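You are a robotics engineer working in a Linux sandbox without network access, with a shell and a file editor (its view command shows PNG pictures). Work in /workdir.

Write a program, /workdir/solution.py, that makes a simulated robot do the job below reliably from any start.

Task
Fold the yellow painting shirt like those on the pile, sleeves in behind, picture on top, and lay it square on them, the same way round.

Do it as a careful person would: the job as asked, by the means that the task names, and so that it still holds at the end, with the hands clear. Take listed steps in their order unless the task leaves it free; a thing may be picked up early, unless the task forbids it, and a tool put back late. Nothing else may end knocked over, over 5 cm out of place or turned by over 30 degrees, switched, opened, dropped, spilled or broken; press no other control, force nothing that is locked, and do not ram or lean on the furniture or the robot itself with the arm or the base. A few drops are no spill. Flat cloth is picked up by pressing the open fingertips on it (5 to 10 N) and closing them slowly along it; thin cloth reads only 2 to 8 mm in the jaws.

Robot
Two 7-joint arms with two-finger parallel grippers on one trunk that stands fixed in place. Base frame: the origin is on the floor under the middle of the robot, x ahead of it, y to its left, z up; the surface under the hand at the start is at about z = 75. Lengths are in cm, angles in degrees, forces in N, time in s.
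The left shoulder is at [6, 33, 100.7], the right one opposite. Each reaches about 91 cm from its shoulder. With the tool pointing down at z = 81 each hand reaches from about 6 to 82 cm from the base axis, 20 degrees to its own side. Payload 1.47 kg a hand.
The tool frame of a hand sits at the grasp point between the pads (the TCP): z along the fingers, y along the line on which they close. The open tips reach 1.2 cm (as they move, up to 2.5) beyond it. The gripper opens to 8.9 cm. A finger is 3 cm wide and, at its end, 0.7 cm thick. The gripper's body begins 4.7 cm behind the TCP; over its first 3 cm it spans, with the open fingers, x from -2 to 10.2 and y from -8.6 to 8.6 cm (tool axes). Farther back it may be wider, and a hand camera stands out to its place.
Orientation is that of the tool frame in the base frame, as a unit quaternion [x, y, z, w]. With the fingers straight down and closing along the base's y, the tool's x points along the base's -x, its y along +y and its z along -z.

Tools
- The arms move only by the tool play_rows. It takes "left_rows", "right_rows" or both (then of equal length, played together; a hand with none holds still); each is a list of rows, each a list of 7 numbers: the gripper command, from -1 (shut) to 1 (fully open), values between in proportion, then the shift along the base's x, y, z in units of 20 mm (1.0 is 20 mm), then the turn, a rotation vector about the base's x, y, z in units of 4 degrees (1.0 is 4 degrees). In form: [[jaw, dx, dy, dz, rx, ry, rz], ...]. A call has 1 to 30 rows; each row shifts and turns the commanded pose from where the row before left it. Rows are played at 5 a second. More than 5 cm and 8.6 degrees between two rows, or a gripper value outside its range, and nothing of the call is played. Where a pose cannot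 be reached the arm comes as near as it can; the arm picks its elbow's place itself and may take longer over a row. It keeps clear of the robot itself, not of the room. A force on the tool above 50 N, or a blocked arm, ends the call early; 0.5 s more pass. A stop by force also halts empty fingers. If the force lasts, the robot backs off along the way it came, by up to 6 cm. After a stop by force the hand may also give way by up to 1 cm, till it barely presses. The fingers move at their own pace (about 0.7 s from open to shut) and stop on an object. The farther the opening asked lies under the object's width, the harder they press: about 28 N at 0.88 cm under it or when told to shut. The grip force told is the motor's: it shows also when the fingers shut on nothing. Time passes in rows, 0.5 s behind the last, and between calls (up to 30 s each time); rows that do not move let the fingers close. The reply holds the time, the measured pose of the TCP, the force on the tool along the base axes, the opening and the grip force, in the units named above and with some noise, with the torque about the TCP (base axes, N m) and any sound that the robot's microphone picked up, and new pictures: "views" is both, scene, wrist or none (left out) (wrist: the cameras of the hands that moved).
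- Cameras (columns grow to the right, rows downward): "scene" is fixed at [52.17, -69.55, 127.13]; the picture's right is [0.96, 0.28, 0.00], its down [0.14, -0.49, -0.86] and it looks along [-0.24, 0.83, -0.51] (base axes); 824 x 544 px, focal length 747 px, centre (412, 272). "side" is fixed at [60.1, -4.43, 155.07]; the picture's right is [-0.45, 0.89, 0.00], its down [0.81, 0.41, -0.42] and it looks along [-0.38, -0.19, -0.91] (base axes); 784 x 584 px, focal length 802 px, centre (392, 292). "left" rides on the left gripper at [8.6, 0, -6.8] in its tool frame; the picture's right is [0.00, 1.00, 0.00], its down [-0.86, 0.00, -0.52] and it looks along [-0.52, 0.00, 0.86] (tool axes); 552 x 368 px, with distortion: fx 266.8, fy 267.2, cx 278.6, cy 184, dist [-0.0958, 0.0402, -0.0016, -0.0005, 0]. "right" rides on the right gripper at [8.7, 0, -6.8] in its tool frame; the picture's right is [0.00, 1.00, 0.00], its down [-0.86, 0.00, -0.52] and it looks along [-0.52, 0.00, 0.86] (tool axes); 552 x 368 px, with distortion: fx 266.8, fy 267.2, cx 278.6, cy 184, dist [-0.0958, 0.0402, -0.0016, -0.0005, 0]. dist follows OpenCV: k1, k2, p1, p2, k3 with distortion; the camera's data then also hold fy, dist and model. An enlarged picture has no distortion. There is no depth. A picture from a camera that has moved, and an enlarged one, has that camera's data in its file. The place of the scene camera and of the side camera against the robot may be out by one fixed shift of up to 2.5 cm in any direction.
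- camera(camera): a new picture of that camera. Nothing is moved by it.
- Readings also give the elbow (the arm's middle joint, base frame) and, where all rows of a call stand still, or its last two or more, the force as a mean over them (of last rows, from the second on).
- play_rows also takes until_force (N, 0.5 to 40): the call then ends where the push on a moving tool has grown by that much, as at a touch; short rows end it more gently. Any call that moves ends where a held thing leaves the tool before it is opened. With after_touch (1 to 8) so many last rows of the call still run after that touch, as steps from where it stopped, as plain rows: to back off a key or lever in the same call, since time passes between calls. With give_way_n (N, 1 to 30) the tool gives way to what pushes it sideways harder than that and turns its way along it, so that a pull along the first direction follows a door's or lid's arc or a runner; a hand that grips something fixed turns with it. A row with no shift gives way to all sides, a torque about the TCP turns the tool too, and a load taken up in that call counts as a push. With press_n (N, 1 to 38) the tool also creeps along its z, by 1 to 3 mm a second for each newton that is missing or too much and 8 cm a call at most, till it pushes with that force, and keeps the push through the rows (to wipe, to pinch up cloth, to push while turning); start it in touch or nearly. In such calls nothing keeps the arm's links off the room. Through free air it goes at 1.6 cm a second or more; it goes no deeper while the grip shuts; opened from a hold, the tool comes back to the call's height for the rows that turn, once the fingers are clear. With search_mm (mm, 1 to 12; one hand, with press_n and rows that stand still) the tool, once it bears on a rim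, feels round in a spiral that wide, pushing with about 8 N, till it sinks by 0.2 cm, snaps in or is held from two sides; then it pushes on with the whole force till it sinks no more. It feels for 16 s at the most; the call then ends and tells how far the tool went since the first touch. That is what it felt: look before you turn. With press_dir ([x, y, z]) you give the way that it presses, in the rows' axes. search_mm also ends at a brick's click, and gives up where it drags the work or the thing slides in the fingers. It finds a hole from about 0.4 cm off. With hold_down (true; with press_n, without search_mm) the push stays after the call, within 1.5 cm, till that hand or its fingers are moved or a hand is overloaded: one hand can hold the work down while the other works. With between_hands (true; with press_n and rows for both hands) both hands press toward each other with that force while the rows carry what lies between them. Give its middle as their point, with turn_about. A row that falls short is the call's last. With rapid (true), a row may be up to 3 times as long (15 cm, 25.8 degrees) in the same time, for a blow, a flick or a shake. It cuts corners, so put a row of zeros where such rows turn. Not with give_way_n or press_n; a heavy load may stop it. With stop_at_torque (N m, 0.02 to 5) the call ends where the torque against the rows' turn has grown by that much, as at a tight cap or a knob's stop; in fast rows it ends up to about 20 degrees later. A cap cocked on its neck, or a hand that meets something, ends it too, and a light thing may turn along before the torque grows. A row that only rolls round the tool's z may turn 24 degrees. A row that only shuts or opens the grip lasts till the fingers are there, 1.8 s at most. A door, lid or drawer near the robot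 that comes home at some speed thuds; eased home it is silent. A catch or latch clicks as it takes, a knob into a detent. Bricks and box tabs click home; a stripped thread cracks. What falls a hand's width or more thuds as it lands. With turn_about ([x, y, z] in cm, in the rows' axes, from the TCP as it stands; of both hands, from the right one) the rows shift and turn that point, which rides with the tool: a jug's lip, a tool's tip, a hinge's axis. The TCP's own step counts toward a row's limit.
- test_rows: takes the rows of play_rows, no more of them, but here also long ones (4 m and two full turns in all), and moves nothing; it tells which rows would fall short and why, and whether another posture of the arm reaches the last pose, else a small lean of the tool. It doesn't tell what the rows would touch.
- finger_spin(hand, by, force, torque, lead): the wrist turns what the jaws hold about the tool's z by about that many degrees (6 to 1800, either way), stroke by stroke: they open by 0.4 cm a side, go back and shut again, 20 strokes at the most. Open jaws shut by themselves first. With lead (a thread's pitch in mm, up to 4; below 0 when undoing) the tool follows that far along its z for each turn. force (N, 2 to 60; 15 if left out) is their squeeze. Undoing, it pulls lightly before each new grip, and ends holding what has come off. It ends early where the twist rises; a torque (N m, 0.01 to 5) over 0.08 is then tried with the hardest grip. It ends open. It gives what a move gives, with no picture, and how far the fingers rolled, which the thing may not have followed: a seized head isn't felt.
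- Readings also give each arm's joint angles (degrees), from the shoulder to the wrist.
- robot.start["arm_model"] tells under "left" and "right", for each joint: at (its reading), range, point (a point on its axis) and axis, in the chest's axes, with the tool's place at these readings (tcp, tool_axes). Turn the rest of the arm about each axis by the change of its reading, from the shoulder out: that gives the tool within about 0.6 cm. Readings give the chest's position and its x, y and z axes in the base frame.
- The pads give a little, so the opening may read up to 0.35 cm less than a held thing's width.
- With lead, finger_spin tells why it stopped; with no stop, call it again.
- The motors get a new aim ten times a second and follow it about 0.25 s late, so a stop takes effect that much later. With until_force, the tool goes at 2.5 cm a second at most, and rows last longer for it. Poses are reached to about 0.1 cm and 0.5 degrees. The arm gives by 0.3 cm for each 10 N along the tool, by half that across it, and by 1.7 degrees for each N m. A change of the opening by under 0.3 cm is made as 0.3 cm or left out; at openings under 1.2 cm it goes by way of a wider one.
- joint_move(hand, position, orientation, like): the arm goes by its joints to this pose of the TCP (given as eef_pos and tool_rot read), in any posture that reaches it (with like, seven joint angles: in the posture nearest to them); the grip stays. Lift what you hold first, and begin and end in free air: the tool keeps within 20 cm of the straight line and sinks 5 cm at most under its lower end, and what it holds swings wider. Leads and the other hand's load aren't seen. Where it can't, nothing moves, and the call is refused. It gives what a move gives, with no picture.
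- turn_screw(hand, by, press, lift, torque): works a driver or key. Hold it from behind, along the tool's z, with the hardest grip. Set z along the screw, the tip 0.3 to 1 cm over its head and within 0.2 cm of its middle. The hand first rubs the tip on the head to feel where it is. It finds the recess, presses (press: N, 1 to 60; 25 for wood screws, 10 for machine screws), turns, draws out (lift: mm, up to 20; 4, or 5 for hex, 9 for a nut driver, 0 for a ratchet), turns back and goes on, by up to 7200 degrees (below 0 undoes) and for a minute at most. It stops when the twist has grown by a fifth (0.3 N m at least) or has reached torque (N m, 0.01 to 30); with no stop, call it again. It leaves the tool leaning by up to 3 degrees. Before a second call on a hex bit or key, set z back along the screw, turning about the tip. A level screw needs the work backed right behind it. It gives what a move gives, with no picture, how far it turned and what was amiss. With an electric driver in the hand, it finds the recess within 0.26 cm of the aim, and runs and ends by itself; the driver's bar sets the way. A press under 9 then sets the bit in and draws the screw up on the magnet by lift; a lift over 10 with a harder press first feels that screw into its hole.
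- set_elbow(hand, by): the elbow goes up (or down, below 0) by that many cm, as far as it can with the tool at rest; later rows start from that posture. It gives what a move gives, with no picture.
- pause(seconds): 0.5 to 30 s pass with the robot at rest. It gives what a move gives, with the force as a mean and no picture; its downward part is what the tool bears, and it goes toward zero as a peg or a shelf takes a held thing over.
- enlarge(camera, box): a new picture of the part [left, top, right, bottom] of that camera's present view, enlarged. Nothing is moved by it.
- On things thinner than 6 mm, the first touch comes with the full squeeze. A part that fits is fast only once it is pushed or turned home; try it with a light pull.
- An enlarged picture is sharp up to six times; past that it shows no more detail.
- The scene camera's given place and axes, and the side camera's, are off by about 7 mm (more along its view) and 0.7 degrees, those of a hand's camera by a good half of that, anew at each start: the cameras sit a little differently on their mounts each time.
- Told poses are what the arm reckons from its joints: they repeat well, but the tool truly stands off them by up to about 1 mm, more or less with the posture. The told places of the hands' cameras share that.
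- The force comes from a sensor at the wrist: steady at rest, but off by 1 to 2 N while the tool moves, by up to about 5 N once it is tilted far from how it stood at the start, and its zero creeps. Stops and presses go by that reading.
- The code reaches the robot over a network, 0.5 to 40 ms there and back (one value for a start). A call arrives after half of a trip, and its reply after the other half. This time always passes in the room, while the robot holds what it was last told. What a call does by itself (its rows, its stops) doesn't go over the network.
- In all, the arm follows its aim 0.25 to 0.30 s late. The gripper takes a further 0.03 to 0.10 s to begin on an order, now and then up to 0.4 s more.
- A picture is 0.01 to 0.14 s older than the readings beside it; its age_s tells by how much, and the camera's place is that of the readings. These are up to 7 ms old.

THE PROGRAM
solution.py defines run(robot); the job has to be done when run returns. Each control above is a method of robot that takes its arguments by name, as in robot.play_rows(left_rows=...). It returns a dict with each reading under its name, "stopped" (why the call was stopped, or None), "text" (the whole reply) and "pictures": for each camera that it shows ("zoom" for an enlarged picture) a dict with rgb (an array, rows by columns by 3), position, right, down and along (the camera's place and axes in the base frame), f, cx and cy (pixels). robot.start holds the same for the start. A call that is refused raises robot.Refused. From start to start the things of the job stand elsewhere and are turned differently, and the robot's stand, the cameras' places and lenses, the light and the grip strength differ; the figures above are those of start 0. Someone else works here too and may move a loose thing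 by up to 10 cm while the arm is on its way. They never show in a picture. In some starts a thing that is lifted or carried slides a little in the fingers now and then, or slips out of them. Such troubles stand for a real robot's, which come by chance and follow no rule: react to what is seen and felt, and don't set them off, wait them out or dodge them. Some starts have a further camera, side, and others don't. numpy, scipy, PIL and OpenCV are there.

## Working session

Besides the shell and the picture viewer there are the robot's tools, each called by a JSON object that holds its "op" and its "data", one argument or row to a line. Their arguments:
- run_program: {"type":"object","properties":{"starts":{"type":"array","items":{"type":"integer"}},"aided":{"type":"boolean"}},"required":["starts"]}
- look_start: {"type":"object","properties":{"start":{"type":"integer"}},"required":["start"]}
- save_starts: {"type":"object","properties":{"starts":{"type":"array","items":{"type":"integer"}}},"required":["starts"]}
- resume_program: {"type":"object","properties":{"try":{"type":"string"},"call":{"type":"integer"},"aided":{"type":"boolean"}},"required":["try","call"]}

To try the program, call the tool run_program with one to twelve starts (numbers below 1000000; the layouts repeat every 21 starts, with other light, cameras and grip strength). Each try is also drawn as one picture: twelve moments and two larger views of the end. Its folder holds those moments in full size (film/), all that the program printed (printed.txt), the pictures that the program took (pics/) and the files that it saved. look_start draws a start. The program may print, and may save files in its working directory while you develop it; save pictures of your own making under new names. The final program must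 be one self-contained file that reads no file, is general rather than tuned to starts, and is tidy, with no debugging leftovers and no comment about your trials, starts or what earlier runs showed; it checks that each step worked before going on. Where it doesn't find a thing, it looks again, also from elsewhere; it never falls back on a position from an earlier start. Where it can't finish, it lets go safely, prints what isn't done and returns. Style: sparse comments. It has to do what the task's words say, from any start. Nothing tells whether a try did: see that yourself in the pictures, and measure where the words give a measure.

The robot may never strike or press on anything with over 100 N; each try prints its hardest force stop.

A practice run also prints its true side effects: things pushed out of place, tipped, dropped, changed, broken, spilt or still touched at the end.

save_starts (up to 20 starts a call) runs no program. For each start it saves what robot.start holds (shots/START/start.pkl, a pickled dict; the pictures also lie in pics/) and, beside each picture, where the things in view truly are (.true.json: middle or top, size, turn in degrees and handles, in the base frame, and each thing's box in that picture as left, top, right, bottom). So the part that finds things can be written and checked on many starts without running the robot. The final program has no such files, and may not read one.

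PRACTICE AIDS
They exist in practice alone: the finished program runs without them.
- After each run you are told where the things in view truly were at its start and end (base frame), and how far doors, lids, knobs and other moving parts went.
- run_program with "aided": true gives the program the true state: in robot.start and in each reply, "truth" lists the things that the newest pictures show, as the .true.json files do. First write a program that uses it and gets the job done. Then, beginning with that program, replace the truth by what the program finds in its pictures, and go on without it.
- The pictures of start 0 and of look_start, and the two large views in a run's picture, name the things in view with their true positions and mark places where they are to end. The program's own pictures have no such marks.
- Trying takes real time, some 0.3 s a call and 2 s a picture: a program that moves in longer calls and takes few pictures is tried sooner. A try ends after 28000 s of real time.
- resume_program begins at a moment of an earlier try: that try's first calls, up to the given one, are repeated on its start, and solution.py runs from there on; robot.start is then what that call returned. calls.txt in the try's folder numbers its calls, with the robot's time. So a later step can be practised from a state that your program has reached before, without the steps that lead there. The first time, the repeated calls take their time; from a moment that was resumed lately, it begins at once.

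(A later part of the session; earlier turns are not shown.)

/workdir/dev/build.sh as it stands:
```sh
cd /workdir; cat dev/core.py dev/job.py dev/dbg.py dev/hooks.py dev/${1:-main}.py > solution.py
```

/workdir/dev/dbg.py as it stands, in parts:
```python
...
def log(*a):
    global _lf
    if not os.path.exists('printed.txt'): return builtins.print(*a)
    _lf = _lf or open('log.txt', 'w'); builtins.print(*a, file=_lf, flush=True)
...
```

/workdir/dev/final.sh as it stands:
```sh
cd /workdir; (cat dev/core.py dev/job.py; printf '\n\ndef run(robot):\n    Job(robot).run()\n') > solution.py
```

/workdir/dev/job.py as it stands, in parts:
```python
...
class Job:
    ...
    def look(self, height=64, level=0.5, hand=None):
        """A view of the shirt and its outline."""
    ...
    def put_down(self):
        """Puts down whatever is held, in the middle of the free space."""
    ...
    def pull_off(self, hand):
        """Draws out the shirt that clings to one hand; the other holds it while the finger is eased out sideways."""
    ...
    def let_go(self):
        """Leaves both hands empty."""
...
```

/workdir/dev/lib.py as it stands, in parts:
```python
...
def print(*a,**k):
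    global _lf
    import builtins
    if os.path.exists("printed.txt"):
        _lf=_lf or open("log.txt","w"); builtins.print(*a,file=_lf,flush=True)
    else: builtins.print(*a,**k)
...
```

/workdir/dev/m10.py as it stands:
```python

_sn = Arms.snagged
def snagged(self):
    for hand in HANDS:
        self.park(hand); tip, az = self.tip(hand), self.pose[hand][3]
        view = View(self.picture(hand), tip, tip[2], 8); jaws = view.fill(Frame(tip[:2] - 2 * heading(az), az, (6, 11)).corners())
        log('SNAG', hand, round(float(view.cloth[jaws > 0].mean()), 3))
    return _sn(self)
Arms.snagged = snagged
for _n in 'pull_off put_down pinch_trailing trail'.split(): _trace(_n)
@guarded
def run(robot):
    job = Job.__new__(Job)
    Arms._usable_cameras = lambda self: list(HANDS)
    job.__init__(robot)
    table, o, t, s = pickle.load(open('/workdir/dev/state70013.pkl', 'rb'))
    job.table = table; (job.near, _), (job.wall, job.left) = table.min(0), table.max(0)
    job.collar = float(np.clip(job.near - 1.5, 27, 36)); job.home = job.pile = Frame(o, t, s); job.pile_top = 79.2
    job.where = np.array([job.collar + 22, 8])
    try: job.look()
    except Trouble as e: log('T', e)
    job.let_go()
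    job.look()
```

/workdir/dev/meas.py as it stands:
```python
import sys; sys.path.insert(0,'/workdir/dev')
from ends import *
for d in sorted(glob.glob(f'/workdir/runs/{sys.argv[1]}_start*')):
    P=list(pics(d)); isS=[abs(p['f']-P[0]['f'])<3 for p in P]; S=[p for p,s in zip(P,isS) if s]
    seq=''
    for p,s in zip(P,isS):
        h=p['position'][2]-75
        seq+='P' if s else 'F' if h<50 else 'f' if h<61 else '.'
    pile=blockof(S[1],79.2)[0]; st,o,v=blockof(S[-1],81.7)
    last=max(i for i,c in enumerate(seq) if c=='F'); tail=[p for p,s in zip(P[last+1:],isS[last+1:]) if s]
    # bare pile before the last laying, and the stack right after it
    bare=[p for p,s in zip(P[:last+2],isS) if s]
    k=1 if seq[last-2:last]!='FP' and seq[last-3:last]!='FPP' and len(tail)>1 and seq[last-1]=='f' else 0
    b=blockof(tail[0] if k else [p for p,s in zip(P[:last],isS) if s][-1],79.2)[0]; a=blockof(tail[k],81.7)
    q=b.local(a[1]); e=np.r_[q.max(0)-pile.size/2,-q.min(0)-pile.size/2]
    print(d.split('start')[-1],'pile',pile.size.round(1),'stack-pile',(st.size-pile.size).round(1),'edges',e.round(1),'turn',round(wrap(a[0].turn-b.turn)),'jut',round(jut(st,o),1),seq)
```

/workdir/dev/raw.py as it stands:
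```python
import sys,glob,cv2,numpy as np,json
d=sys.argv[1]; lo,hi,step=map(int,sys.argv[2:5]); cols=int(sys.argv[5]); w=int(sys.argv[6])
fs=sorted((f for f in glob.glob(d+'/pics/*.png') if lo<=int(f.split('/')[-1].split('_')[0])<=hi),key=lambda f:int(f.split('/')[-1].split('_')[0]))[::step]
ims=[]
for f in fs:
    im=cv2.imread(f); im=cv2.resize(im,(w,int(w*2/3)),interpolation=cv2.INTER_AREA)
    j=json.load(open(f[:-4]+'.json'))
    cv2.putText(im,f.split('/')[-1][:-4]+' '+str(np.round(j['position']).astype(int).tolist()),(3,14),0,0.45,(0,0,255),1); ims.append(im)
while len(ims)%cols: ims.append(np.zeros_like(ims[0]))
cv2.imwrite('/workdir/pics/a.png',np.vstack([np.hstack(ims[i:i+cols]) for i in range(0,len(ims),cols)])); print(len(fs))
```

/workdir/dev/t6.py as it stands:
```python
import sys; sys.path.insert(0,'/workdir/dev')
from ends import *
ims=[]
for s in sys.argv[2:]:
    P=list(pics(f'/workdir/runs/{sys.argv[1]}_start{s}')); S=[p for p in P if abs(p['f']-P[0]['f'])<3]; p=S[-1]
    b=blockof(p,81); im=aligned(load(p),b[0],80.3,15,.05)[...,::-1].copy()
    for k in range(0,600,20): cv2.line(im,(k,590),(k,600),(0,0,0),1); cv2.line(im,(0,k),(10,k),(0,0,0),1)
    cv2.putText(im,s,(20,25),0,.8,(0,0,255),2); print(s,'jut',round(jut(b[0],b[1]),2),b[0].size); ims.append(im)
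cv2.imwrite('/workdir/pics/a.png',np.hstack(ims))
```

```bash
cd /workdir; d=$(ls -d runs/077*); sed 's/ J\[[^]]*\]//g' $d/log.txt | cut -c1-200 | tail -48; sh dev/final.sh; diff dev/final_071.py solution.py
```

```text
#42 fly t=1026.1(+2.4,5r) R=325 |l [ 39.1  16.6 129.5] e=0.1 F[-0.6 -1.   1.8] w=8.88 
LOOK v03_pinch_trailing call 43 None
>> pinch call 43 ((0.87,{left:{p:[39.4 19.9 75. ],az:-27.2,lean:[ 0. -0.]}},{left:([39.4 19.9],[-0.5 -0.9])}))
#44 fly t=1029.0(+2.9,7r) R=338 |l [40.5 22.  84.6] e=0.2 F[-1.2  0.   0.3] w=4.96 
#45 pinch t=1030.9(+1.9,3r) R=347 |l [40.5 22.2 77.9] e=0.1 F[-1.  -0.2  0. ] w=4.96 
#46 pinch t=1033.1(+2.2,8r) R=360 |l [39.6 20.  77.7] e=0.3 F[-0.2  1.   6.6] w=0.31 
#47 pull_off t=1036.3(+3.2,13r) R=378 |r [ 43.1 -19.5  98.4] e=0.1 F[ 0.1  0.  -0.5] w=4.96 
#48 pull_off t=1044.8(+8.5,7r) R=425 |l [40.  27.4 84. ] e=7.2 F[  0.  -11.6   7.3] w=0.31 |r [ 42.5 -23.7 115. ] e=14.7 F[-0.8 10.9 -7.9] w=4.79 STOP stopped in row 5 (right hand): the force on the t
#49 pull_off t=1045.8(+1.0,2r) R=430 |r [ 42.6 -22.1 110.4] e=0.6 F[-0.6  5.2 -3.6] w=4.87 
#50 pull_off t=1050.9(+5.1,20r) R=452 |r [ 42.8 -22.3 110.5] e=0.2 F[-0.1  2.7 -2.1] w=4.68 
#51 pull_off t=1056.0(+5.1,5r) R=481 |l [40.2 30.1 86.3] e=4.0 F[ -0.9 -13.3   8.8] w=0.36 |r [ 42.8 -24.3 118.7] e=11.1 F[ 0.  13.4 -9.3] w=4.65 STOP stopped in row 3 (right hand): the force on the t
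#52 pull_off t=1057.0(+1.0,2r) R=486 |r [ 42.8 -22.8 114.1] e=0.7 F[ 0.2  6.2 -4.2] w=4.68 
#53 pull_off t=1059.5(+2.5,10r) R=497 |r [ 42.8 -22.6 113.9] e=0.3 F[-0.2  8.5 -5. ] w=4.56 
#54 pull_off t=1063.7(+4.2,4r) R=518 |l [40.4 31.  87.5] e=3.4 F[ -0.4 -17.   10. ] w=0.39 |r [ 42.6 -23.9 119.6] e=10.5 F[  0.1  17.1 -10.4] w=4.48 STOP stopped in row 3 (left hand): the force on the
#55 pull_off t=1064.6(+0.9,2r) R=522 |r [ 42.7 -22.4 115.1] e=0.7 F[-0.3  8.9 -5.2] w=4.56 
#56 pull_off t=1066.3(+1.7,2r) R=531 |l [40.1 31.5 87. ] e=0.3 F[-0.7 -0.5  0.6] w=4.96 
>> put_down call 56 ()
#57 put_down t=1068.4(+2.1,4r) R=539 |l [40.1 31.6 92.4] e=0.1 F[-0.6 -0.4  0.3] w=4.96 |r [ 42.7 -22.9 118.3] e=0.1 F[ 0.4  0.4 -1. ] w=5.01 
#58 park t=1069.8(+1.4,4r) R=543 |l [ 38.   44.9 111.5] e=0.1 F[-0.6 -0.2  0.5] w=4.96 
SNAG left 0.0
#60 park t=1071.3(+1.5,4r) R=550 |r [ 38.  -45.1 111.5] e=0.1 F[ 0.1 -0.2 -0.6] w=4.96 
SNAG right 0.093
>> pull_off call 63 (right)
>> trail call 63 (right)
#64 haul t=1076.8(+5.5,20r) R=570 |r [ 43.1  27.5 132.3] e=0.3 F[ 0.3 -0.2 -0.9] w=5.01 
#65 haul t=1080.2(+3.4,14r) R=581 |r [ 43.  -19.7  98.6] e=0.1 F[ 0.9  0.4 -0.5] w=5.01 
>> pinch_trailing call 65 (right)
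#66 fly t=1081.7(+1.5,5r) R=586 |l [ 39.   16.4 129.6] e=0.1 F[-0.1 -1.2  1.5] w=8.88 
LOOK v04_pinch_trailing call 67 None
>> pinch call 67 ((0.30,{left:{p:[41.5 20.1 75. ],az:-17.9,lean:[ 0. -0.]}},{left:([41.5 20.1],[-0.3 -1. ])}))
#68 fly t=1083.8(+2.1,7r) R=593 |l [42.3 22.6 84.4] e=0.1 F[-1.3 -0.7  0.9] w=4.96 
#69 pinch t=1085.0(+1.2,3r) R=597 |l [42.2 22.5 78. ] e=0.1 F[-1.2 -0.1  0.4] w=4.96 
#70 pinch t=1087.1(+2.1,8r) R=607 |l [41.6 20.1 77.7] e=0.4 F[-0.6  1.1  6.5] w=0.31 
#71 pull_off t=1091.1(+4.0,13r) R=627 |r [ 42.9 -19.7  98.7] e=0.1 F[ 0.   0.3 -0.8] w=4.96 
#72 pull_off t=1099.5(+8.4,7r) R=674 |l [42.1 27.2 83.7] e=7.5 F[ -0.1 -11.6   7.2] w=0.39 |r [ 42.5 -23.7 114.7] e=15.1 F[-0.3 11.6 -8.4] w=4.79 STOP stopped in row 5 (left hand): the force on the to
#73 pull_off t=1100.4(+0.9,2r) R=679 |r [ 42.6 -22.1 110.2] e=0.7 F[-0.1  5.3 -3.3] w=4.87 
#74 pull_off t=1105.0(+4.6,20r) R=699 |r [ 42.7 -22.3 110.3] e=0.2 F[ 0.3  3.1 -2.5] w=4.65 
#75 pull_off t=1110.1(+5.1,5r) R=732 |l [42.1 29.8 86.2] e=4.5 F[ -1.3 -13.2   8.6] w=0.36 |r [ 42.7 -24.3 118.4] e=11.6 F[ 0.6 13.6 -9.8] w=4.65 STOP stopped in row 3 (right hand): the force on the t
#76 pull_off t=1111.0(+0.9,2r) R=738 |r [ 42.7 -22.8 113.8] e=0.6 F[ 0.4  6.6 -3.8] w=4.65 
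#77 pull_off t=1113.6(+2.6,10r) R=752 |r [ 42.7 -22.7 113.7] e=0.2 F[ 0.3  8.5 -4.9] w=4.56 
#78 pull_off t=1117.5(+3.9,4r) R=771 |l [42.3 30.6 87.4] e=3.8 F[ -1.  -17.3  10.2] w=0.45 |r [ 42.6 -23.6 118.9] e=11.5 F[  0.3  17.3 -10.7] w=4.48 STOP stopped in row 3 (left hand): the force on the
#79 pull_off t=1118.5(+1.0,2r) R=776 |r [ 42.6 -22.1 114.3] e=0.7 F[ 0.3  9.2 -5.7] w=4.56 
#80 pull_off t=1120.7(+2.2,2r) R=788 |l [42.  31.3 86.9] e=0.4 F[-1.2 -0.2  0.2] w=5.01 
>> put_down call 80 ()
#81 put_down t=1122.1(+1.4,4r) R=794 |l [42.1 31.4 92.4] e=0.1 F[-1.  -0.2  0.2] w=5.01 |r [ 42.8 -22.7 117.6] e=0.0 F[ 0.   0.1 -1.2] w=5.01 
#82 park t=1123.5(+1.4,4r) R=805 |r [ 38.  -45.  111.6] e=0.2 F[0.1 0.3 0.1] w=5.01 
#83 fly t=1125.4(+1.9,7r) R=810 |l [ 37.    6.7 129.4] e=0.1 F[-0.1 -1.1  0.7] w=8.88 
LOOK v05_put_down call 84 None
1a2
> import contextlib
31c32
< ALLOWED = (0.75, 0.8, 0.8, 0.85, 0.9, 0.95, 1.0, 1.0)
---
> ALLOWED = (0.75, 0.8, 0.8, 0.8, 0.8, 0.85, 0.9, 1.0, 1.0)
202c203
<         self.pose = {}
---
>         self.pose, self.hooked = {}, None
228c229,240
<         return self.pose[hand][6] < 0.1 and 0.08 < self.reply[hand + "_gripper_width"] < 2
---
>         return hand == self.hooked or (self.pose[hand][6] < 0.1 and 0.08 < self.reply[hand + "_gripper_width"] < 2)
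> 
>     def snagged(self):
>         """The hand to whose open fingers cloth clings, if any; behind parked fingers its camera sees no table."""
>         for hand in HANDS:
>             self.park(hand)
>             tip, az = self.tip(hand), self.pose[hand][3]
>             view = View(self.picture(hand), tip, tip[2], 8)
>             jaws = view.fill(Frame(tip[:2] - 2 * heading(az), az, (6, 11)).corners())
>             if view.cloth[jaws > 0].mean() > 0.05:
>                 return hand
>         return None
687a700,703
>     def check_fingers(self):
>         if self.arms.snagged():
>             raise Trouble("the shirt clings to a finger")
> 
698a715,716
>             if not hand and not attempt:
>                 self.check_fingers()
889c907
<     def let_go(self):
---
>     def put_down(self):
904a923,947
>     def pull_off(self, hand):
>         """Draws out the shirt that clings to one hand; the other holds it while the finger is eased out sideways."""
>         arms, side = self.arms, SIDE[hand]
>         self.trail(hand, keep=True)
>         other = self.pinch_trailing(hand)
>         away = {hand: dict(p=arms.tip(hand) + [0, 10 * side, 30]), other: dict(p=arms.tip(other) + [0, -14 * side, 9])}
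>         for az in (-75, 75, 0):
>             arms.move({hand: dict(az=az * side)})
>             if arms.move(away, until_force=20):
>                 return
>             arms.move({hand: dict(by=[0, -2 * side, -5])})
>         arms.move({other: dict(w=5), "rows": 2})
> 
>     def let_go(self):
>         """Leaves both hands empty."""
>         self.put_down()
>         for _ in range(3):
>             self.arms.hooked = self.arms.snagged()
>             if self.arms.hooked is None:
>                 return
>             with contextlib.suppress(Trouble):
>                 self.pull_off(self.arms.hooked)
>             self.arms.hooked = None
>             self.put_down()
> 
917a961,965
>     def pinch_trailing(self, holder):
>         """The free hand pinches the far end of the shirt that trails from the other."""
>         hand = OTHER[holder]
>         return self.pinch_farthest(self.look(hand=hand)[1], lambda points: SIDE[hand] * points[:, 1], [hand])
> 
925,927c973
<             start, hand = self.arms.tip(hand)[:2], OTHER[hand]
<             _, outline = self.look(hand=hand)
<             self.pinch_farthest(outline, lambda points: SIDE[hand] * (points[:, 1] - start[1]), [hand])
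---
>             hand = self.pinch_trailing(hand)
1166a1213
>         self.check_fingers()
```

```bash
cd /workdir; python3 - <<'E'
j=open('dev/job.py').read()
def rep(s,a,b):
    assert s.count(a)==1,(s.count(a),a); return s.replace(a,b)
j=rep(j,"def pull_off(self, hand):","def pull_off(self, hand, force):")
j=rep(j,"until_force=20):\n                return","until_force=force):\n                return")
j=rep(j,"""        for _ in range(3):
            self.arms.hooked""","""        for force in (20, 38, 38):
            self.arms.hooked""")
j=rep(j,"self.pull_off(self.arms.hooked)","self.pull_off(self.arms.hooked, force)")
open('dev/job.py','w').write(j)
m=open('dev/m10.py').read()
m=m[m.index("for _n in"):].replace("""    try: job.look()
    except Trouble as e: log('T', e)
    job.let_go()
    job.look()
""","""    job.put_down()
    job.arms.hooked = job.arms.snagged(); log('HOOKED', job.arms.hooked)
    job.pull_off(job.arms.hooked, 38)
    job.arms.hooked = None
    job.put_down()
    log('HOOKED', job.arms.snagged())
""")
open('dev/m13.py','w').write("\n"+m)
E
sh dev/build.sh m13; python3 -c "import ast;ast.parse(open('/workdir/solution.py').read())"
```

```text
(no output)
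```

{"op": "resume_program", "data": {
  "try": "runs/073_start70013",
  "call": 426
}}

```text
start 70013: the program ran to its end; ended at 1002 s after 22 calls; force stops 0; side effects: none; picture: runs/078_start70013/film.png
truly, at the start (base frame, cm): yellow painting shirt middle [45.9, 4.6, 77.6], its own corners (two of the hem, then the upper outer ends) [[47.5, 3.6, 75.1], [45.3, 9.9, 75.1], [44.0, 13.9, 75.5], [50.8, -4.0, 75.1]], the middle of its top edge [48.3, 15.8, 75.1], 24% lying open; folded painting shirt middle [46.5, -22.1, 78.1], turned -59.0 degrees; folded painting shirt middle [47.0, -21.6, 76.0], turned -61.0 degrees
truly, at the end (base frame, cm): yellow painting shirt middle [44.0, 16.6, 76.9], its own corners (two of the hem, then the upper outer ends) [[43.0, 21.8, 75.1], [48.9, 2.7, 75.1], [39.5, 5.3, 75.1], [43.9, 37.1, 76.4]], the middle of its top edge [39.9, 21.1, 76.8], 32% lying open; folded painting shirt middle [47.2, -23.0, 78.1], turned -61.0 degrees; folded painting shirt middle [47.8, -22.7, 76.0], turned -63.0 degrees
```

```bash
cd /workdir; d=$(ls -d runs/078*); sed 's/ J\[[^]]*\]//g' $d/log.txt | cut -c1-250 | tail -32; sh dev/final.sh
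```

```text
>> put_down call 0 ()
#1 put_down t=948.6(+2.3,3r) R=10 |l [68.5 34.  92.3] e=0.1 F[-1.3  0.   0.3] w=5.01 |r [68.3 -3.  92.3] e=0.2 F[ 0.2  0.1 -0.2] w=4.96 
#2 park t=951.2(+2.6,6r) R=20 |l [ 38.   45.  111.6] e=0.2 F[-1.2  0.3  0.2] w=5.01 
#4 park t=954.3(+3.1,8r) R=34 |r [ 38.1 -44.9 111.7] e=0.3 F[ 0.1 -0.1 -1. ] w=4.96 
HOOKED right
>> pull_off call 5 (right,38)
>> trail call 5 (right)
#6 haul t=958.9(+4.6,20r) R=51 |r [ 42.9  27.3 132.6] e=0.1 F[ 0.2 -0.3 -0.4] w=4.96 
#7 haul t=962.3(+3.4,14r) R=63 |r [ 43.1 -19.7  98.4] e=0.2 F[ 0.8  0.5 -0.8] w=4.96 
>> pinch_trailing call 7 (right)
#8 fly t=964.6(+2.3,5r) R=71 |l [ 39.1  16.5 129.5] e=0.1 F[-0.7 -1.   1.6] w=8.88 
LOOK v01_pinch_trailing call 9 None
>> pinch call 9 ((0.09,{left:{p:[45.9 17.8 75. ],az:-21.4,lean:[ 0. -0.]}},{left:([45.9 17.8],[-0.4 -0.9])}))
#10 fly t=966.8(+2.2,7r) R=80 |l [46.7 20.2 84.3] e=0.2 F[-1.6 -0.1  0.1] w=5.04 
#11 pinch t=968.8(+2.0,3r) R=87 |l [46.8 20.  78.1] e=0.2 F[-1.3  0.   0.3] w=5.04 
#12 pinch t=971.0(+2.2,8r) R=97 |l [46.1 17.6 77.7] e=0.4 F[-0.9  1.7  7.8] w=0.31 
#13 pull_off t=974.1(+3.1,13r) R=112 |r [ 43.1 -19.6  98.5] e=0.1 F[ 0.4  0.2 -0.6] w=4.96 
#14 pull_off t=988.1(+14.0,7r) R=180 |l [46.  31.6 86.4] e=0.4 F[-1.  -0.4  0.1] w=0.28 |r [ 43.  -29.7 128.4] e=0.1 F[ 0.1 -0.1 -0.5] w=4.96 
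>> put_down call 14 ()
#15 put_down t=989.3(+1.2,3r) R=183 |r [ 43.  -29.7 131.4] e=0.0 F[ 0.2 -0.2 -0.5] w=4.96 
#16 park t=991.3(+2.0,7r) R=190 |r [ 38.  -45.1 111.4] e=0.1 F[ 0.  -0.1 -0.2] w=4.96 
>> trail call 16 (left)
#17 haul t=994.8(+3.5,14r) R=205 |l [ 43.2  -0.4 133.2] e=0.1 F[-0.4 -0.9  0.4] w=0.28 
#18 haul t=998.3(+3.5,15r) R=221 |l [43.4 33.8 79.8] e=0.2 F[-0.3 -1.5  1.6] w=0.28 
#19 release t=1000.1(+1.8,6r) R=228 |l [43.3 37.  89.4] e=0.1 F[-0.6 -1.1  1.7] w=2.55 
#20 park t=1001.6(+1.5,4r) R=229 |l [ 38.   45.  111.5] e=0.0 F[-1.4 -0.1  0.3] w=2.55 
HOOKED None
```

```bash
cd /workdir; sh dev/final.sh; cp solution.py dev/final_079.py; python3 -c "import ast;ast.parse(open('solution.py').read());print('ok')"; python3 -m pyflakes solution.py 2>&1 | head; grep -n -E "open\(|pickle|truth|print\(" solution.py; tail -5 solution.py; ls runs | grep -E "start20(0[7-9]|1[0-6])$"
```

```text
ok
python3.13: No module named pyflakes
1248:            print("Not done:", flaw)
            print("Not done:", flaw)


def run(robot):
    Job(robot).run()
```

{"op": "run_program", "data": {
  "starts": [2007,2008,2009,2010,2011,2012,2013,2014,2015,2016],
  "aided": false
}}

```text
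start 2007: the program ran to its end; ended at 539 s after 248 calls; force stops 0; side effects: none; picture: runs/079_start2007/film.png
truly, at the start (base frame, cm): yellow painting shirt middle [60.1, -31.1, 77.6], its own corners (two of the hem, then the upper outer ends) [[61.7, -32.2, 75.1], [59.8, -25.8, 75.1], [58.5, -21.8, 75.5], [64.7, -39.9, 75.1]], the middle of its top edge [62.9, -20.0, 75.1], 24% lying open
truly, at the end (base frame, cm): yellow painting shirt middle [57.9, -65.4, 80.4], its own corners (two of the hem, then the upper outer ends) [[67.0, -59.7, 79.7], [68.3, -65.2, 80.6], [59.0, -60.6, 81.3], [61.0, -70.6, 80.1]], the middle of its top edge [69.4, -63.9, 79.9], 27% lying open; folded painting shirt middle [60.9, -63.4, 78.1], turned -79.0 degrees

start 2008: the program ran to its end; ended at 390 s after 182 calls; force stops 0; side effects: none; picture: runs/079_start2008/film.png
truly, at the start (base frame, cm): yellow painting shirt middle [55.2, -16.3, 77.6], its own corners (two of the hem, then the upper outer ends) [[56.9, -17.2, 75.1], [54.3, -11.0, 75.1], [52.6, -7.1, 75.5], [60.8, -24.4, 75.1]], the middle of its top edge [56.7, -4.9, 75.1], 24% lying open; folded painting shirt middle [62.3, -43.4, 78.1], turned -60.0 degrees; folded painting shirt middle [62.9, -42.9, 76.0], turned -62.0 degrees
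truly, at the end (base frame, cm): yellow painting shirt middle [61.0, -45.2, 80.4], its own corners (two of the hem, then the upper outer ends) [[68.5, -35.2, 79.8], [70.4, -42.9, 80.4], [61.3, -43.4, 80.5], [65.9, -50.0, 80.2]], the middle of its top edge [70.0, -39.7, 79.8], 26% lying open; folded painting shirt middle [62.6, -43.5, 78.1], turned -62.0 degrees; folded painting shirt middle [63.3, -43.4, 76.0], turned -63.0 degrees

start 2009: the program ran to its end; ended at 379 s after 177 calls; force stops 0; side effects: none; picture: runs/079_start2009/film.png
truly, at the start (base frame, cm): yellow painting shirt middle [62.7, -1.0, 77.6], its own corners (two of the hem, then the upper outer ends) [[64.2, -2.1, 75.1], [62.5, 4.3, 75.1], [61.3, 8.4, 75.5], [67.1, -9.9, 75.1]], the middle of its top edge [65.7, 10.1, 75.1], 24% lying open; folded painting shirt middle [63.0, -31.0, 78.1], turned -73.0 degrees; folded painting shirt middle [63.9, -29.9, 76.0], turned -75.0 degrees
truly, at the end (base frame, cm): yellow painting shirt middle [61.6, -31.3, 80.7], its own corners (two of the hem, then the upper outer ends) [[67.7, -24.2, 79.7], [68.0, -32.3, 79.3], [65.1, -25.9, 81.3], [62.7, -33.9, 80.0]], the middle of its top edge [72.0, -28.2, 79.4], 27% lying open; folded painting shirt middle [62.9, -31.1, 78.1], turned -75.0 degrees

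start 2010: the program ran to its end; ended at 799 s after 383 calls; force stops 0; side effects: none; picture: runs/079_start2010/film.png
truly, at the start (base frame, cm): yellow painting shirt middle [55.9, -3.0, 77.6], its own corners (two of the hem, then the upper outer ends) [[57.8, -2.9, 75.1], [52.3, 0.9, 75.1], [48.9, 3.3, 75.5], [65.0, -7.1, 75.1]], the middle of its top edge [51.2, 7.5, 75.1], 24% lying open; folded painting shirt middle [55.1, -41.5, 78.1], turned -70.0 degrees; folded painting shirt middle [56.0, -40.6, 76.0], turned -73.0 degrees
truly, at the end (base frame, cm): yellow painting shirt middle [53.2, -41.7, 80.5], its own corners (two of the hem, then the upper outer ends) [[61.5, -35.5, 80.2], [64.1, -40.9, 80.9], [58.1, -40.1, 81.7], [54.6, -36.4, 80.5]], the middle of its top edge [62.9, -37.2, 80.4], 28% lying open; folded painting shirt middle [55.0, -41.1, 78.1], turned -70.0 degrees; folded painting shirt middle [55.8, -40.6, 76.0], turned -71.0 degrees

start 2011: the program ran to its end; ended at 441 s after 196 calls; force stops 0; side effects: none; picture: runs/079_start2011/film.png
truly, at the start (base frame, cm): yellow painting shirt middle [67.2, -29.5, 77.6], its own corners (two of the hem, then the upper outer ends) [[69.0, -30.0, 75.1], [65.0, -24.6, 75.1], [62.5, -21.3, 75.5], [74.5, -36.2, 75.1]], the middle of its top edge [66.0, -18.1, 75.1], 24% lying open
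truly, at the end (base frame, cm): yellow painting shirt middle [65.5, -63.6, 80.6], its own corners (two of the hem, then the upper outer ends) [[77.3, -61.4, 79.9], [72.5, -70.3, 80.1], [66.3, -66.0, 80.4], [63.7, -68.6, 80.0]], the middle of its top edge [75.4, -67.2, 79.6], 25% lying open

start 2012: the program ran to its end; ended at 952 s after 452 calls; force stops 0; side effects: none; picture: runs/079_start2012/film.png
truly, at the start (base frame, cm): yellow painting shirt middle [54.3, -10.6, 77.6], its own corners (two of the hem, then the upper outer ends) [[56.0, -11.2, 75.1], [52.5, -5.5, 75.1], [50.3, -1.9, 75.5], [61.0, -17.8, 75.1]], the middle of its top edge [54.0, 0.9, 75.1], 24% lying open; folded painting shirt middle [48.2, -43.4, 78.1], turned -82.0 degrees; folded painting shirt middle [49.4, -42.4, 76.0], turned -85.0 degrees
truly, at the end (base frame, cm): yellow painting shirt middle [47.1, -43.8, 80.5], its own corners (two of the hem, then the upper outer ends) [[57.2, -38.9, 79.8], [57.1, -45.0, 80.9], [47.1, -43.4, 80.3], [49.9, -38.7, 81.0]], the middle of its top edge [57.1, -42.1, 80.5], 26% lying open; folded painting shirt middle [48.3, -44.1, 78.1], turned -82.0 degrees; folded painting shirt middle [49.4, -43.2, 76.0], turned -83.0 degrees

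start 2013: the program ran to its end; ended at 859 s after 399 calls; force stops 0; side effects: none; picture: runs/079_start2013/film.png
truly, at the start (base frame, cm): yellow painting shirt middle [59.8, -12.2, 77.6], its own corners (two of the hem, then the upper outer ends) [[61.7, -12.5, 75.1], [57.2, -7.6, 75.1], [54.3, -4.5, 75.5], [67.8, -18.0, 75.1]], the middle of its top edge [57.4, -1.0, 75.1], 24% lying open; folded painting shirt middle [50.5, -45.3, 78.1], turned -92.0 degrees; folded painting shirt middle [51.5, -45.2, 76.0], turned -95.0 degrees
truly, at the end (base frame, cm): yellow painting shirt middle [50.1, -45.8, 80.6], its own corners (two of the hem, then the upper outer ends) [[61.0, -42.6, 79.8], [58.7, -49.2, 79.8], [54.1, -40.3, 80.9], [50.8, -51.9, 81.1]], the middle of its top edge [61.3, -47.3, 79.3], 26% lying open; folded painting shirt middle [50.4, -45.1, 78.1], turned -95.0 degrees; folded painting shirt middle [51.3, -45.4, 76.0], turned -96.0 degrees

start 2014: the program ran to its end; ended at 311 s after 148 calls; force stops 0; side effects: none; picture: runs/079_start2014/film.png
truly, at the start (base frame, cm): yellow painting shirt middle [49.5, -11.5, 77.6], its own corners (two of the hem, then the upper outer ends) [[51.2, -12.2, 75.1], [48.0, -6.4, 75.1], [46.0, -2.7, 75.5], [55.8, -19.1, 75.1]], the middle of its top edge [49.9, 0.0, 75.1], 24% lying open; folded painting shirt middle [37.9, -39.9, 78.1], turned -86.0 degrees; folded painting shirt middle [39.1, -39.2, 76.0], turned -88.0 degrees
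truly, at the end (base frame, cm): yellow painting shirt middle [36.0, -39.4, 80.5], its own corners (two of the hem, then the upper outer ends) [[45.8, -35.3, 79.8], [45.9, -43.2, 79.9], [40.8, -43.1, 80.9], [39.2, -33.6, 80.7]], the middle of its top edge [46.5, -38.4, 79.4], 27% lying open; folded painting shirt middle [37.9, -39.9, 78.1], turned -86.0 degrees; folded painting shirt middle [39.1, -39.2, 76.0], turned -88.0 degrees

start 2015: the program ran to its end; ended at 366 s after 175 calls; force stops 0; side effects: none; picture: runs/079_start2015/film.png
truly, at the start (base frame, cm): yellow painting shirt middle [45.9, 4.6, 77.6], its own corners (two of the hem, then the upper outer ends) [[47.5, 3.6, 75.1], [45.3, 9.9, 75.1], [44.0, 13.9, 75.5], [50.8, -4.0, 75.1]], the middle of its top edge [48.3, 15.8, 75.1], 24% lying open; folded painting shirt middle [46.5, -22.1, 78.1], turned -59.0 degrees; folded painting shirt middle [47.0, -21.6, 76.0], turned -61.0 degrees
truly, at the end (base frame, cm): yellow painting shirt middle [44.6, -22.7, 80.5], its own corners (two of the hem, then the upper outer ends) [[52.5, -14.8, 79.8], [54.7, -20.9, 79.8], [48.4, -25.4, 80.1], [45.8, -16.0, 80.4]], the middle of its top edge [54.3, -17.6, 79.6], 27% lying open; folded painting shirt middle [46.3, -21.8, 78.1], turned -57.0 degrees; folded painting shirt middle [46.9, -21.5, 76.0], turned -59.0 degrees

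start 2016: the program ran to its end; ended at 1556 s after 779 calls; force stops 1, the hardest at 50 N; side effects: none; picture: runs/079_start2016/film.png
truly, at the start (base frame, cm): yellow painting shirt middle [46.1, -20.8, 77.6], its own corners (two of the hem, then the upper outer ends) [[47.7, -21.8, 75.1], [45.5, -15.5, 75.1], [44.0, -11.5, 75.5], [51.2, -29.3, 75.1]], the middle of its top edge [48.2, -9.5, 75.1], 24% lying open; folded painting shirt middle [36.0, -58.2, 78.1], turned -95.0 degrees; folded painting shirt middle [37.0, -58.3, 76.0], turned -98.0 degrees
truly, at the end (base frame, cm): yellow painting shirt middle [32.6, -59.5, 80.4], its own corners (two of the hem, then the upper outer ends) [[43.0, -57.2, 79.9], [40.0, -63.5, 79.8], [37.4, -64.0, 80.7], [35.0, -61.7, 79.8]], the middle of its top edge [44.1, -59.0, 79.4], 27% lying open; folded painting shirt middle [34.9, -58.8, 78.1], turned -93.0 degrees; folded painting shirt middle [35.6, -58.8, 76.0], turned -95.0 degrees
```

```bash
cd /workdir; cat runs/079_*/printed.txt | head; python3 dev/meas.py 079 2>&1 | cut -c1-260; python3 dev/ends.py 079 ends 6 320
```

```text
2007 pile [22.6 18.6] stack-pile [1.1 0.7] edges [-0.7 -0.1  1.9  0.3] turn 1 jut 0.4 PP.................ffffFPPFPPP
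2008 pile [22.2 18.4] stack-pile [ 0.3 -0.3] edges [-0.8 -0.1  1.1 -0.2] turn 1 jut 0.2 PP..........ffffFPPFPPP
2009 pile [22.3 18.3] stack-pile [1.2 1.2] edges [0.4 1.2 0.8 0. ] turn -4 jut 0.9 PP..........ffffFPPFPPP
2010 pile [22.1 18.2] stack-pile [0.2 1.4] edges [-1.1  0.6  0.9  0.7] turn -1 jut 0.3 PP..........ffffFPPFP.P.............ffffFPPPP
2011 pile [22.  18.3] stack-pile [-0.2 -0.1] edges [-1.   0.1  0.9 -0.5] turn 1 jut 0.2 PP...........ffffFPPFPPP
2012 pile [22.2 18.2] stack-pile [-0.8  1.4] edges [-1.   1.6  0.  -0.4] turn 1 jut 0.2 PP.....P............ffffFPPFP.P..............ffffFPPPP
2013 pile [22.5 18.4] stack-pile [-0.2  0.5] edges [ 0.7 -0.1 -0.8  0.1] turn -1 jut 0.4 PP..........ffffFPPFP.PP..............ffffFPPFPPP
2014 pile [22.3 18.3] stack-pile [0.2 0.6] edges [-0.7  0.5  0.6 -0. ] turn 1 jut 0.3 PP.........ffffFPP
2015 pile [22.  18.1] stack-pile [0.3 0.2] edges [-0.6 -0.1  1.2  0.4] turn -2 jut 0.3 PPP..........ffffFPPPP
2016 pile [22.2 18.2] stack-pile [0.4 0.7] edges [-0.6  0.   1.   0.4] turn -1 jut 0.4 PP........ffffP.........ffffFPPFP.PP............ffffFPPP.P..........ffffFPPPP
```

View /workdir/pics/a.png

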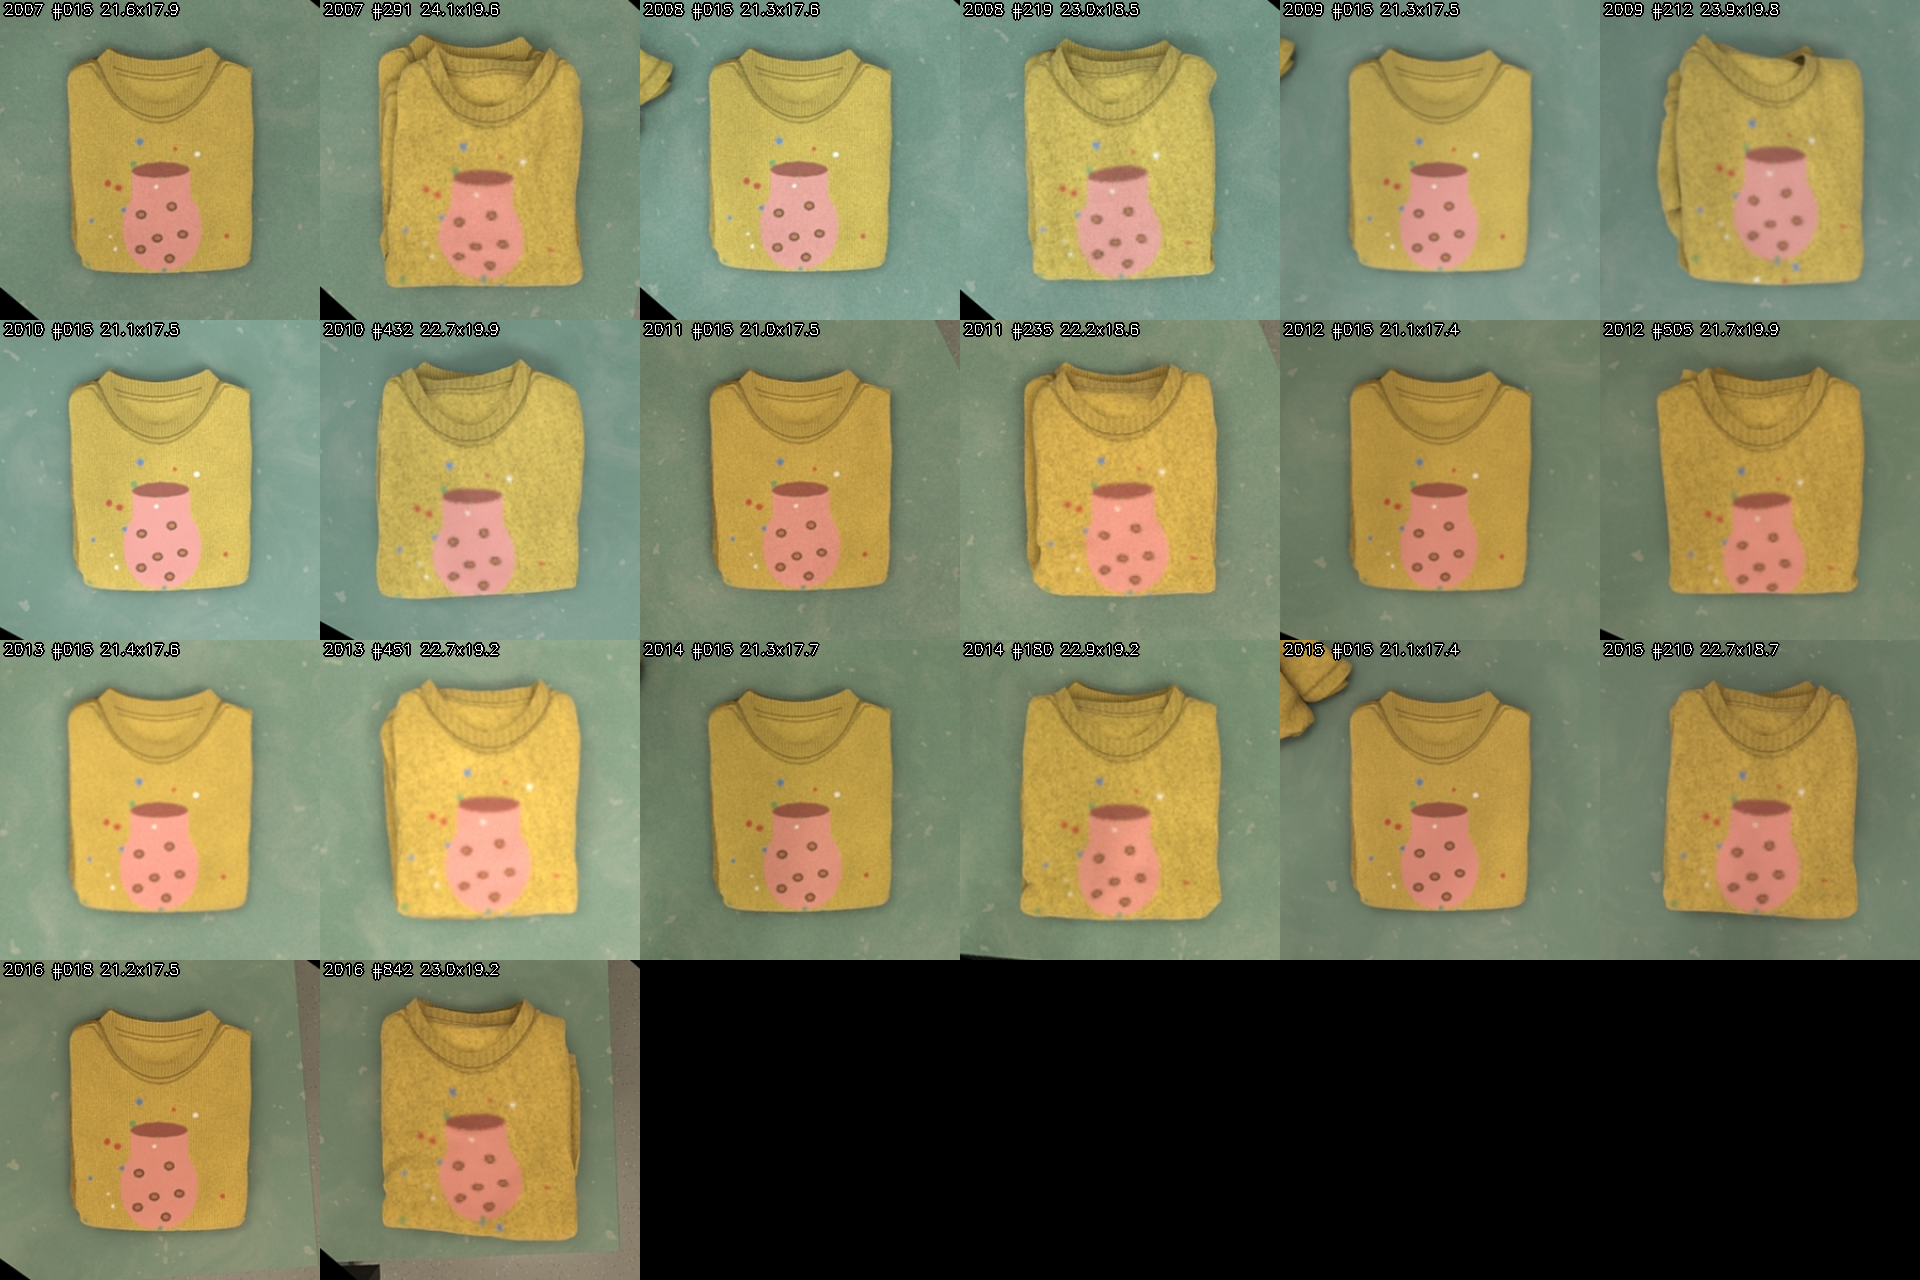

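```bash
cd /workdir; python3 dev/t6.py 079 2009 2016 2007 2>&1 | tail -3; cp pics/a.png pics/b.png; python3 dev/why.py 079 2>&1 | cut -c1-200 | head -30; python3 dev/raw.py runs/079_start2016 90 470 1 10 190; ls runs/079_start20*/pics/*_{left,right}.png | awk -F/ '{c[$2]++} END{for(k in c) printf "%s:%d ", k, c[k]}'
```

```text
2009 jut 0.89 [23.9 19.8]
2016 jut 0.48 [23.  19.2]
2007 jut 0.43 [24.1 19.6]
2007 0 0.68  t 35 print [-1.6 -0.2] size [1.3 0.4] edges [-0.9 -0.3  1.7  0.1] col -0.8 fold [-0.4  1. ]
2008 0 0.49  t 32 print [-1.2  0.1] size [ 0.5 -0.3] edges [-1.  -0.3  0.9 -0.4] col 0.6 fold [-0.4 -0.5]
2009 0 0.69  t 22 print [ 1.3 -0.6] size [0.9 1.1] edges [ 0.2  1.   0.6 -0.2] col -1.0 fold [-1.7 -0.9]
2010 0 1.12 col t 22 print [0.3 1.4] size [0.  0.9] edges [-0.8  1.   0.2 -0.6] col 2.8 fold [-1.1  1.3]
2010 1 0.55  t 22 print [-1.4  0.5] size [0.2 1.4] edges [-1.3  0.4  0.7  0.5] col 0.8 fold [0.1 1.2]
2011 0 0.56  t 36 print [-0.8 -0. ] size [ 0.1 -0.4] edges [-1.2 -0.1  0.7 -0.7] col 1.4 fold [-0.3 -0.9]
2012 0 0.96 col t 15 print [-0.2 -1.3] size [-0.5  1. ] edges [-0.7 -0.5 -0.4  0.9] col -2.4 fold [0.1 0.6]
2012 1 0.54  t 15 print [-0.9  0.3] size [-0.8  1.3] edges [-1.2  1.4 -0.2 -0.6] col 1.0 fold [-0.   0.4]
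2013 0 0.82 pu t 0 print [-2.1 -0.5] size [-0.1  0.8] edges [-1.5  0.1  0.8  0.1] col 0.6 fold [-0.   0.3]
2013 1 0.50  t 1 print [ 1.2 -0.5] size [-0.1  0.2] edges [ 0.5 -0.3 -1.  -0.1] col -1.2 fold [-0.7 -0.6]
2014 0 0.24  t 5 print [-0.5  0.3] size [0.2 0.6] edges [-0.9  0.3  0.4 -0.2] col 0.2 fold [-0.5  0.7]
2015 0 0.56  t 32 print [-0.6 -0.1] size [0.3 0.3] edges [-0.8 -0.3  1.   0.2] col -1.4 fold [0.5 0.9]
2016 0 0.90 pu t 14 print [ 2.2 -0.8] size [ 0.8 -0.3] edges [ 0.8 -0.9 -0.5  0. ] col -1.2 fold [-0.6 -0.4]
2016 1 1.44 edge,col t 6 print [-0.7  0.9] size [0.8 0.6] edges [-1.1  0.9  1.9 -1. ] col 3.6 fold [-0.6 -0.8]
2016 2 0.36  t 6 print [ 0.3 -0.1] size [0.4 0.8] edges [-0.8 -0.2  0.8  0.2] col 0.6 fold [-0.8 -0.2]
mean print [-0.3 -0. ] [1.1 0.6] size [0.3 0.6] edges [-0.7  0.1  0.5 -0.1] col 0.24
49
079_start2010:12 079_start2011:8 079_start2012:16 079_start2013:12 079_start2014:8 079_start2015:8 079_start2016:34 079_start2007:8 079_start2008:8 079_start2009:8 
```

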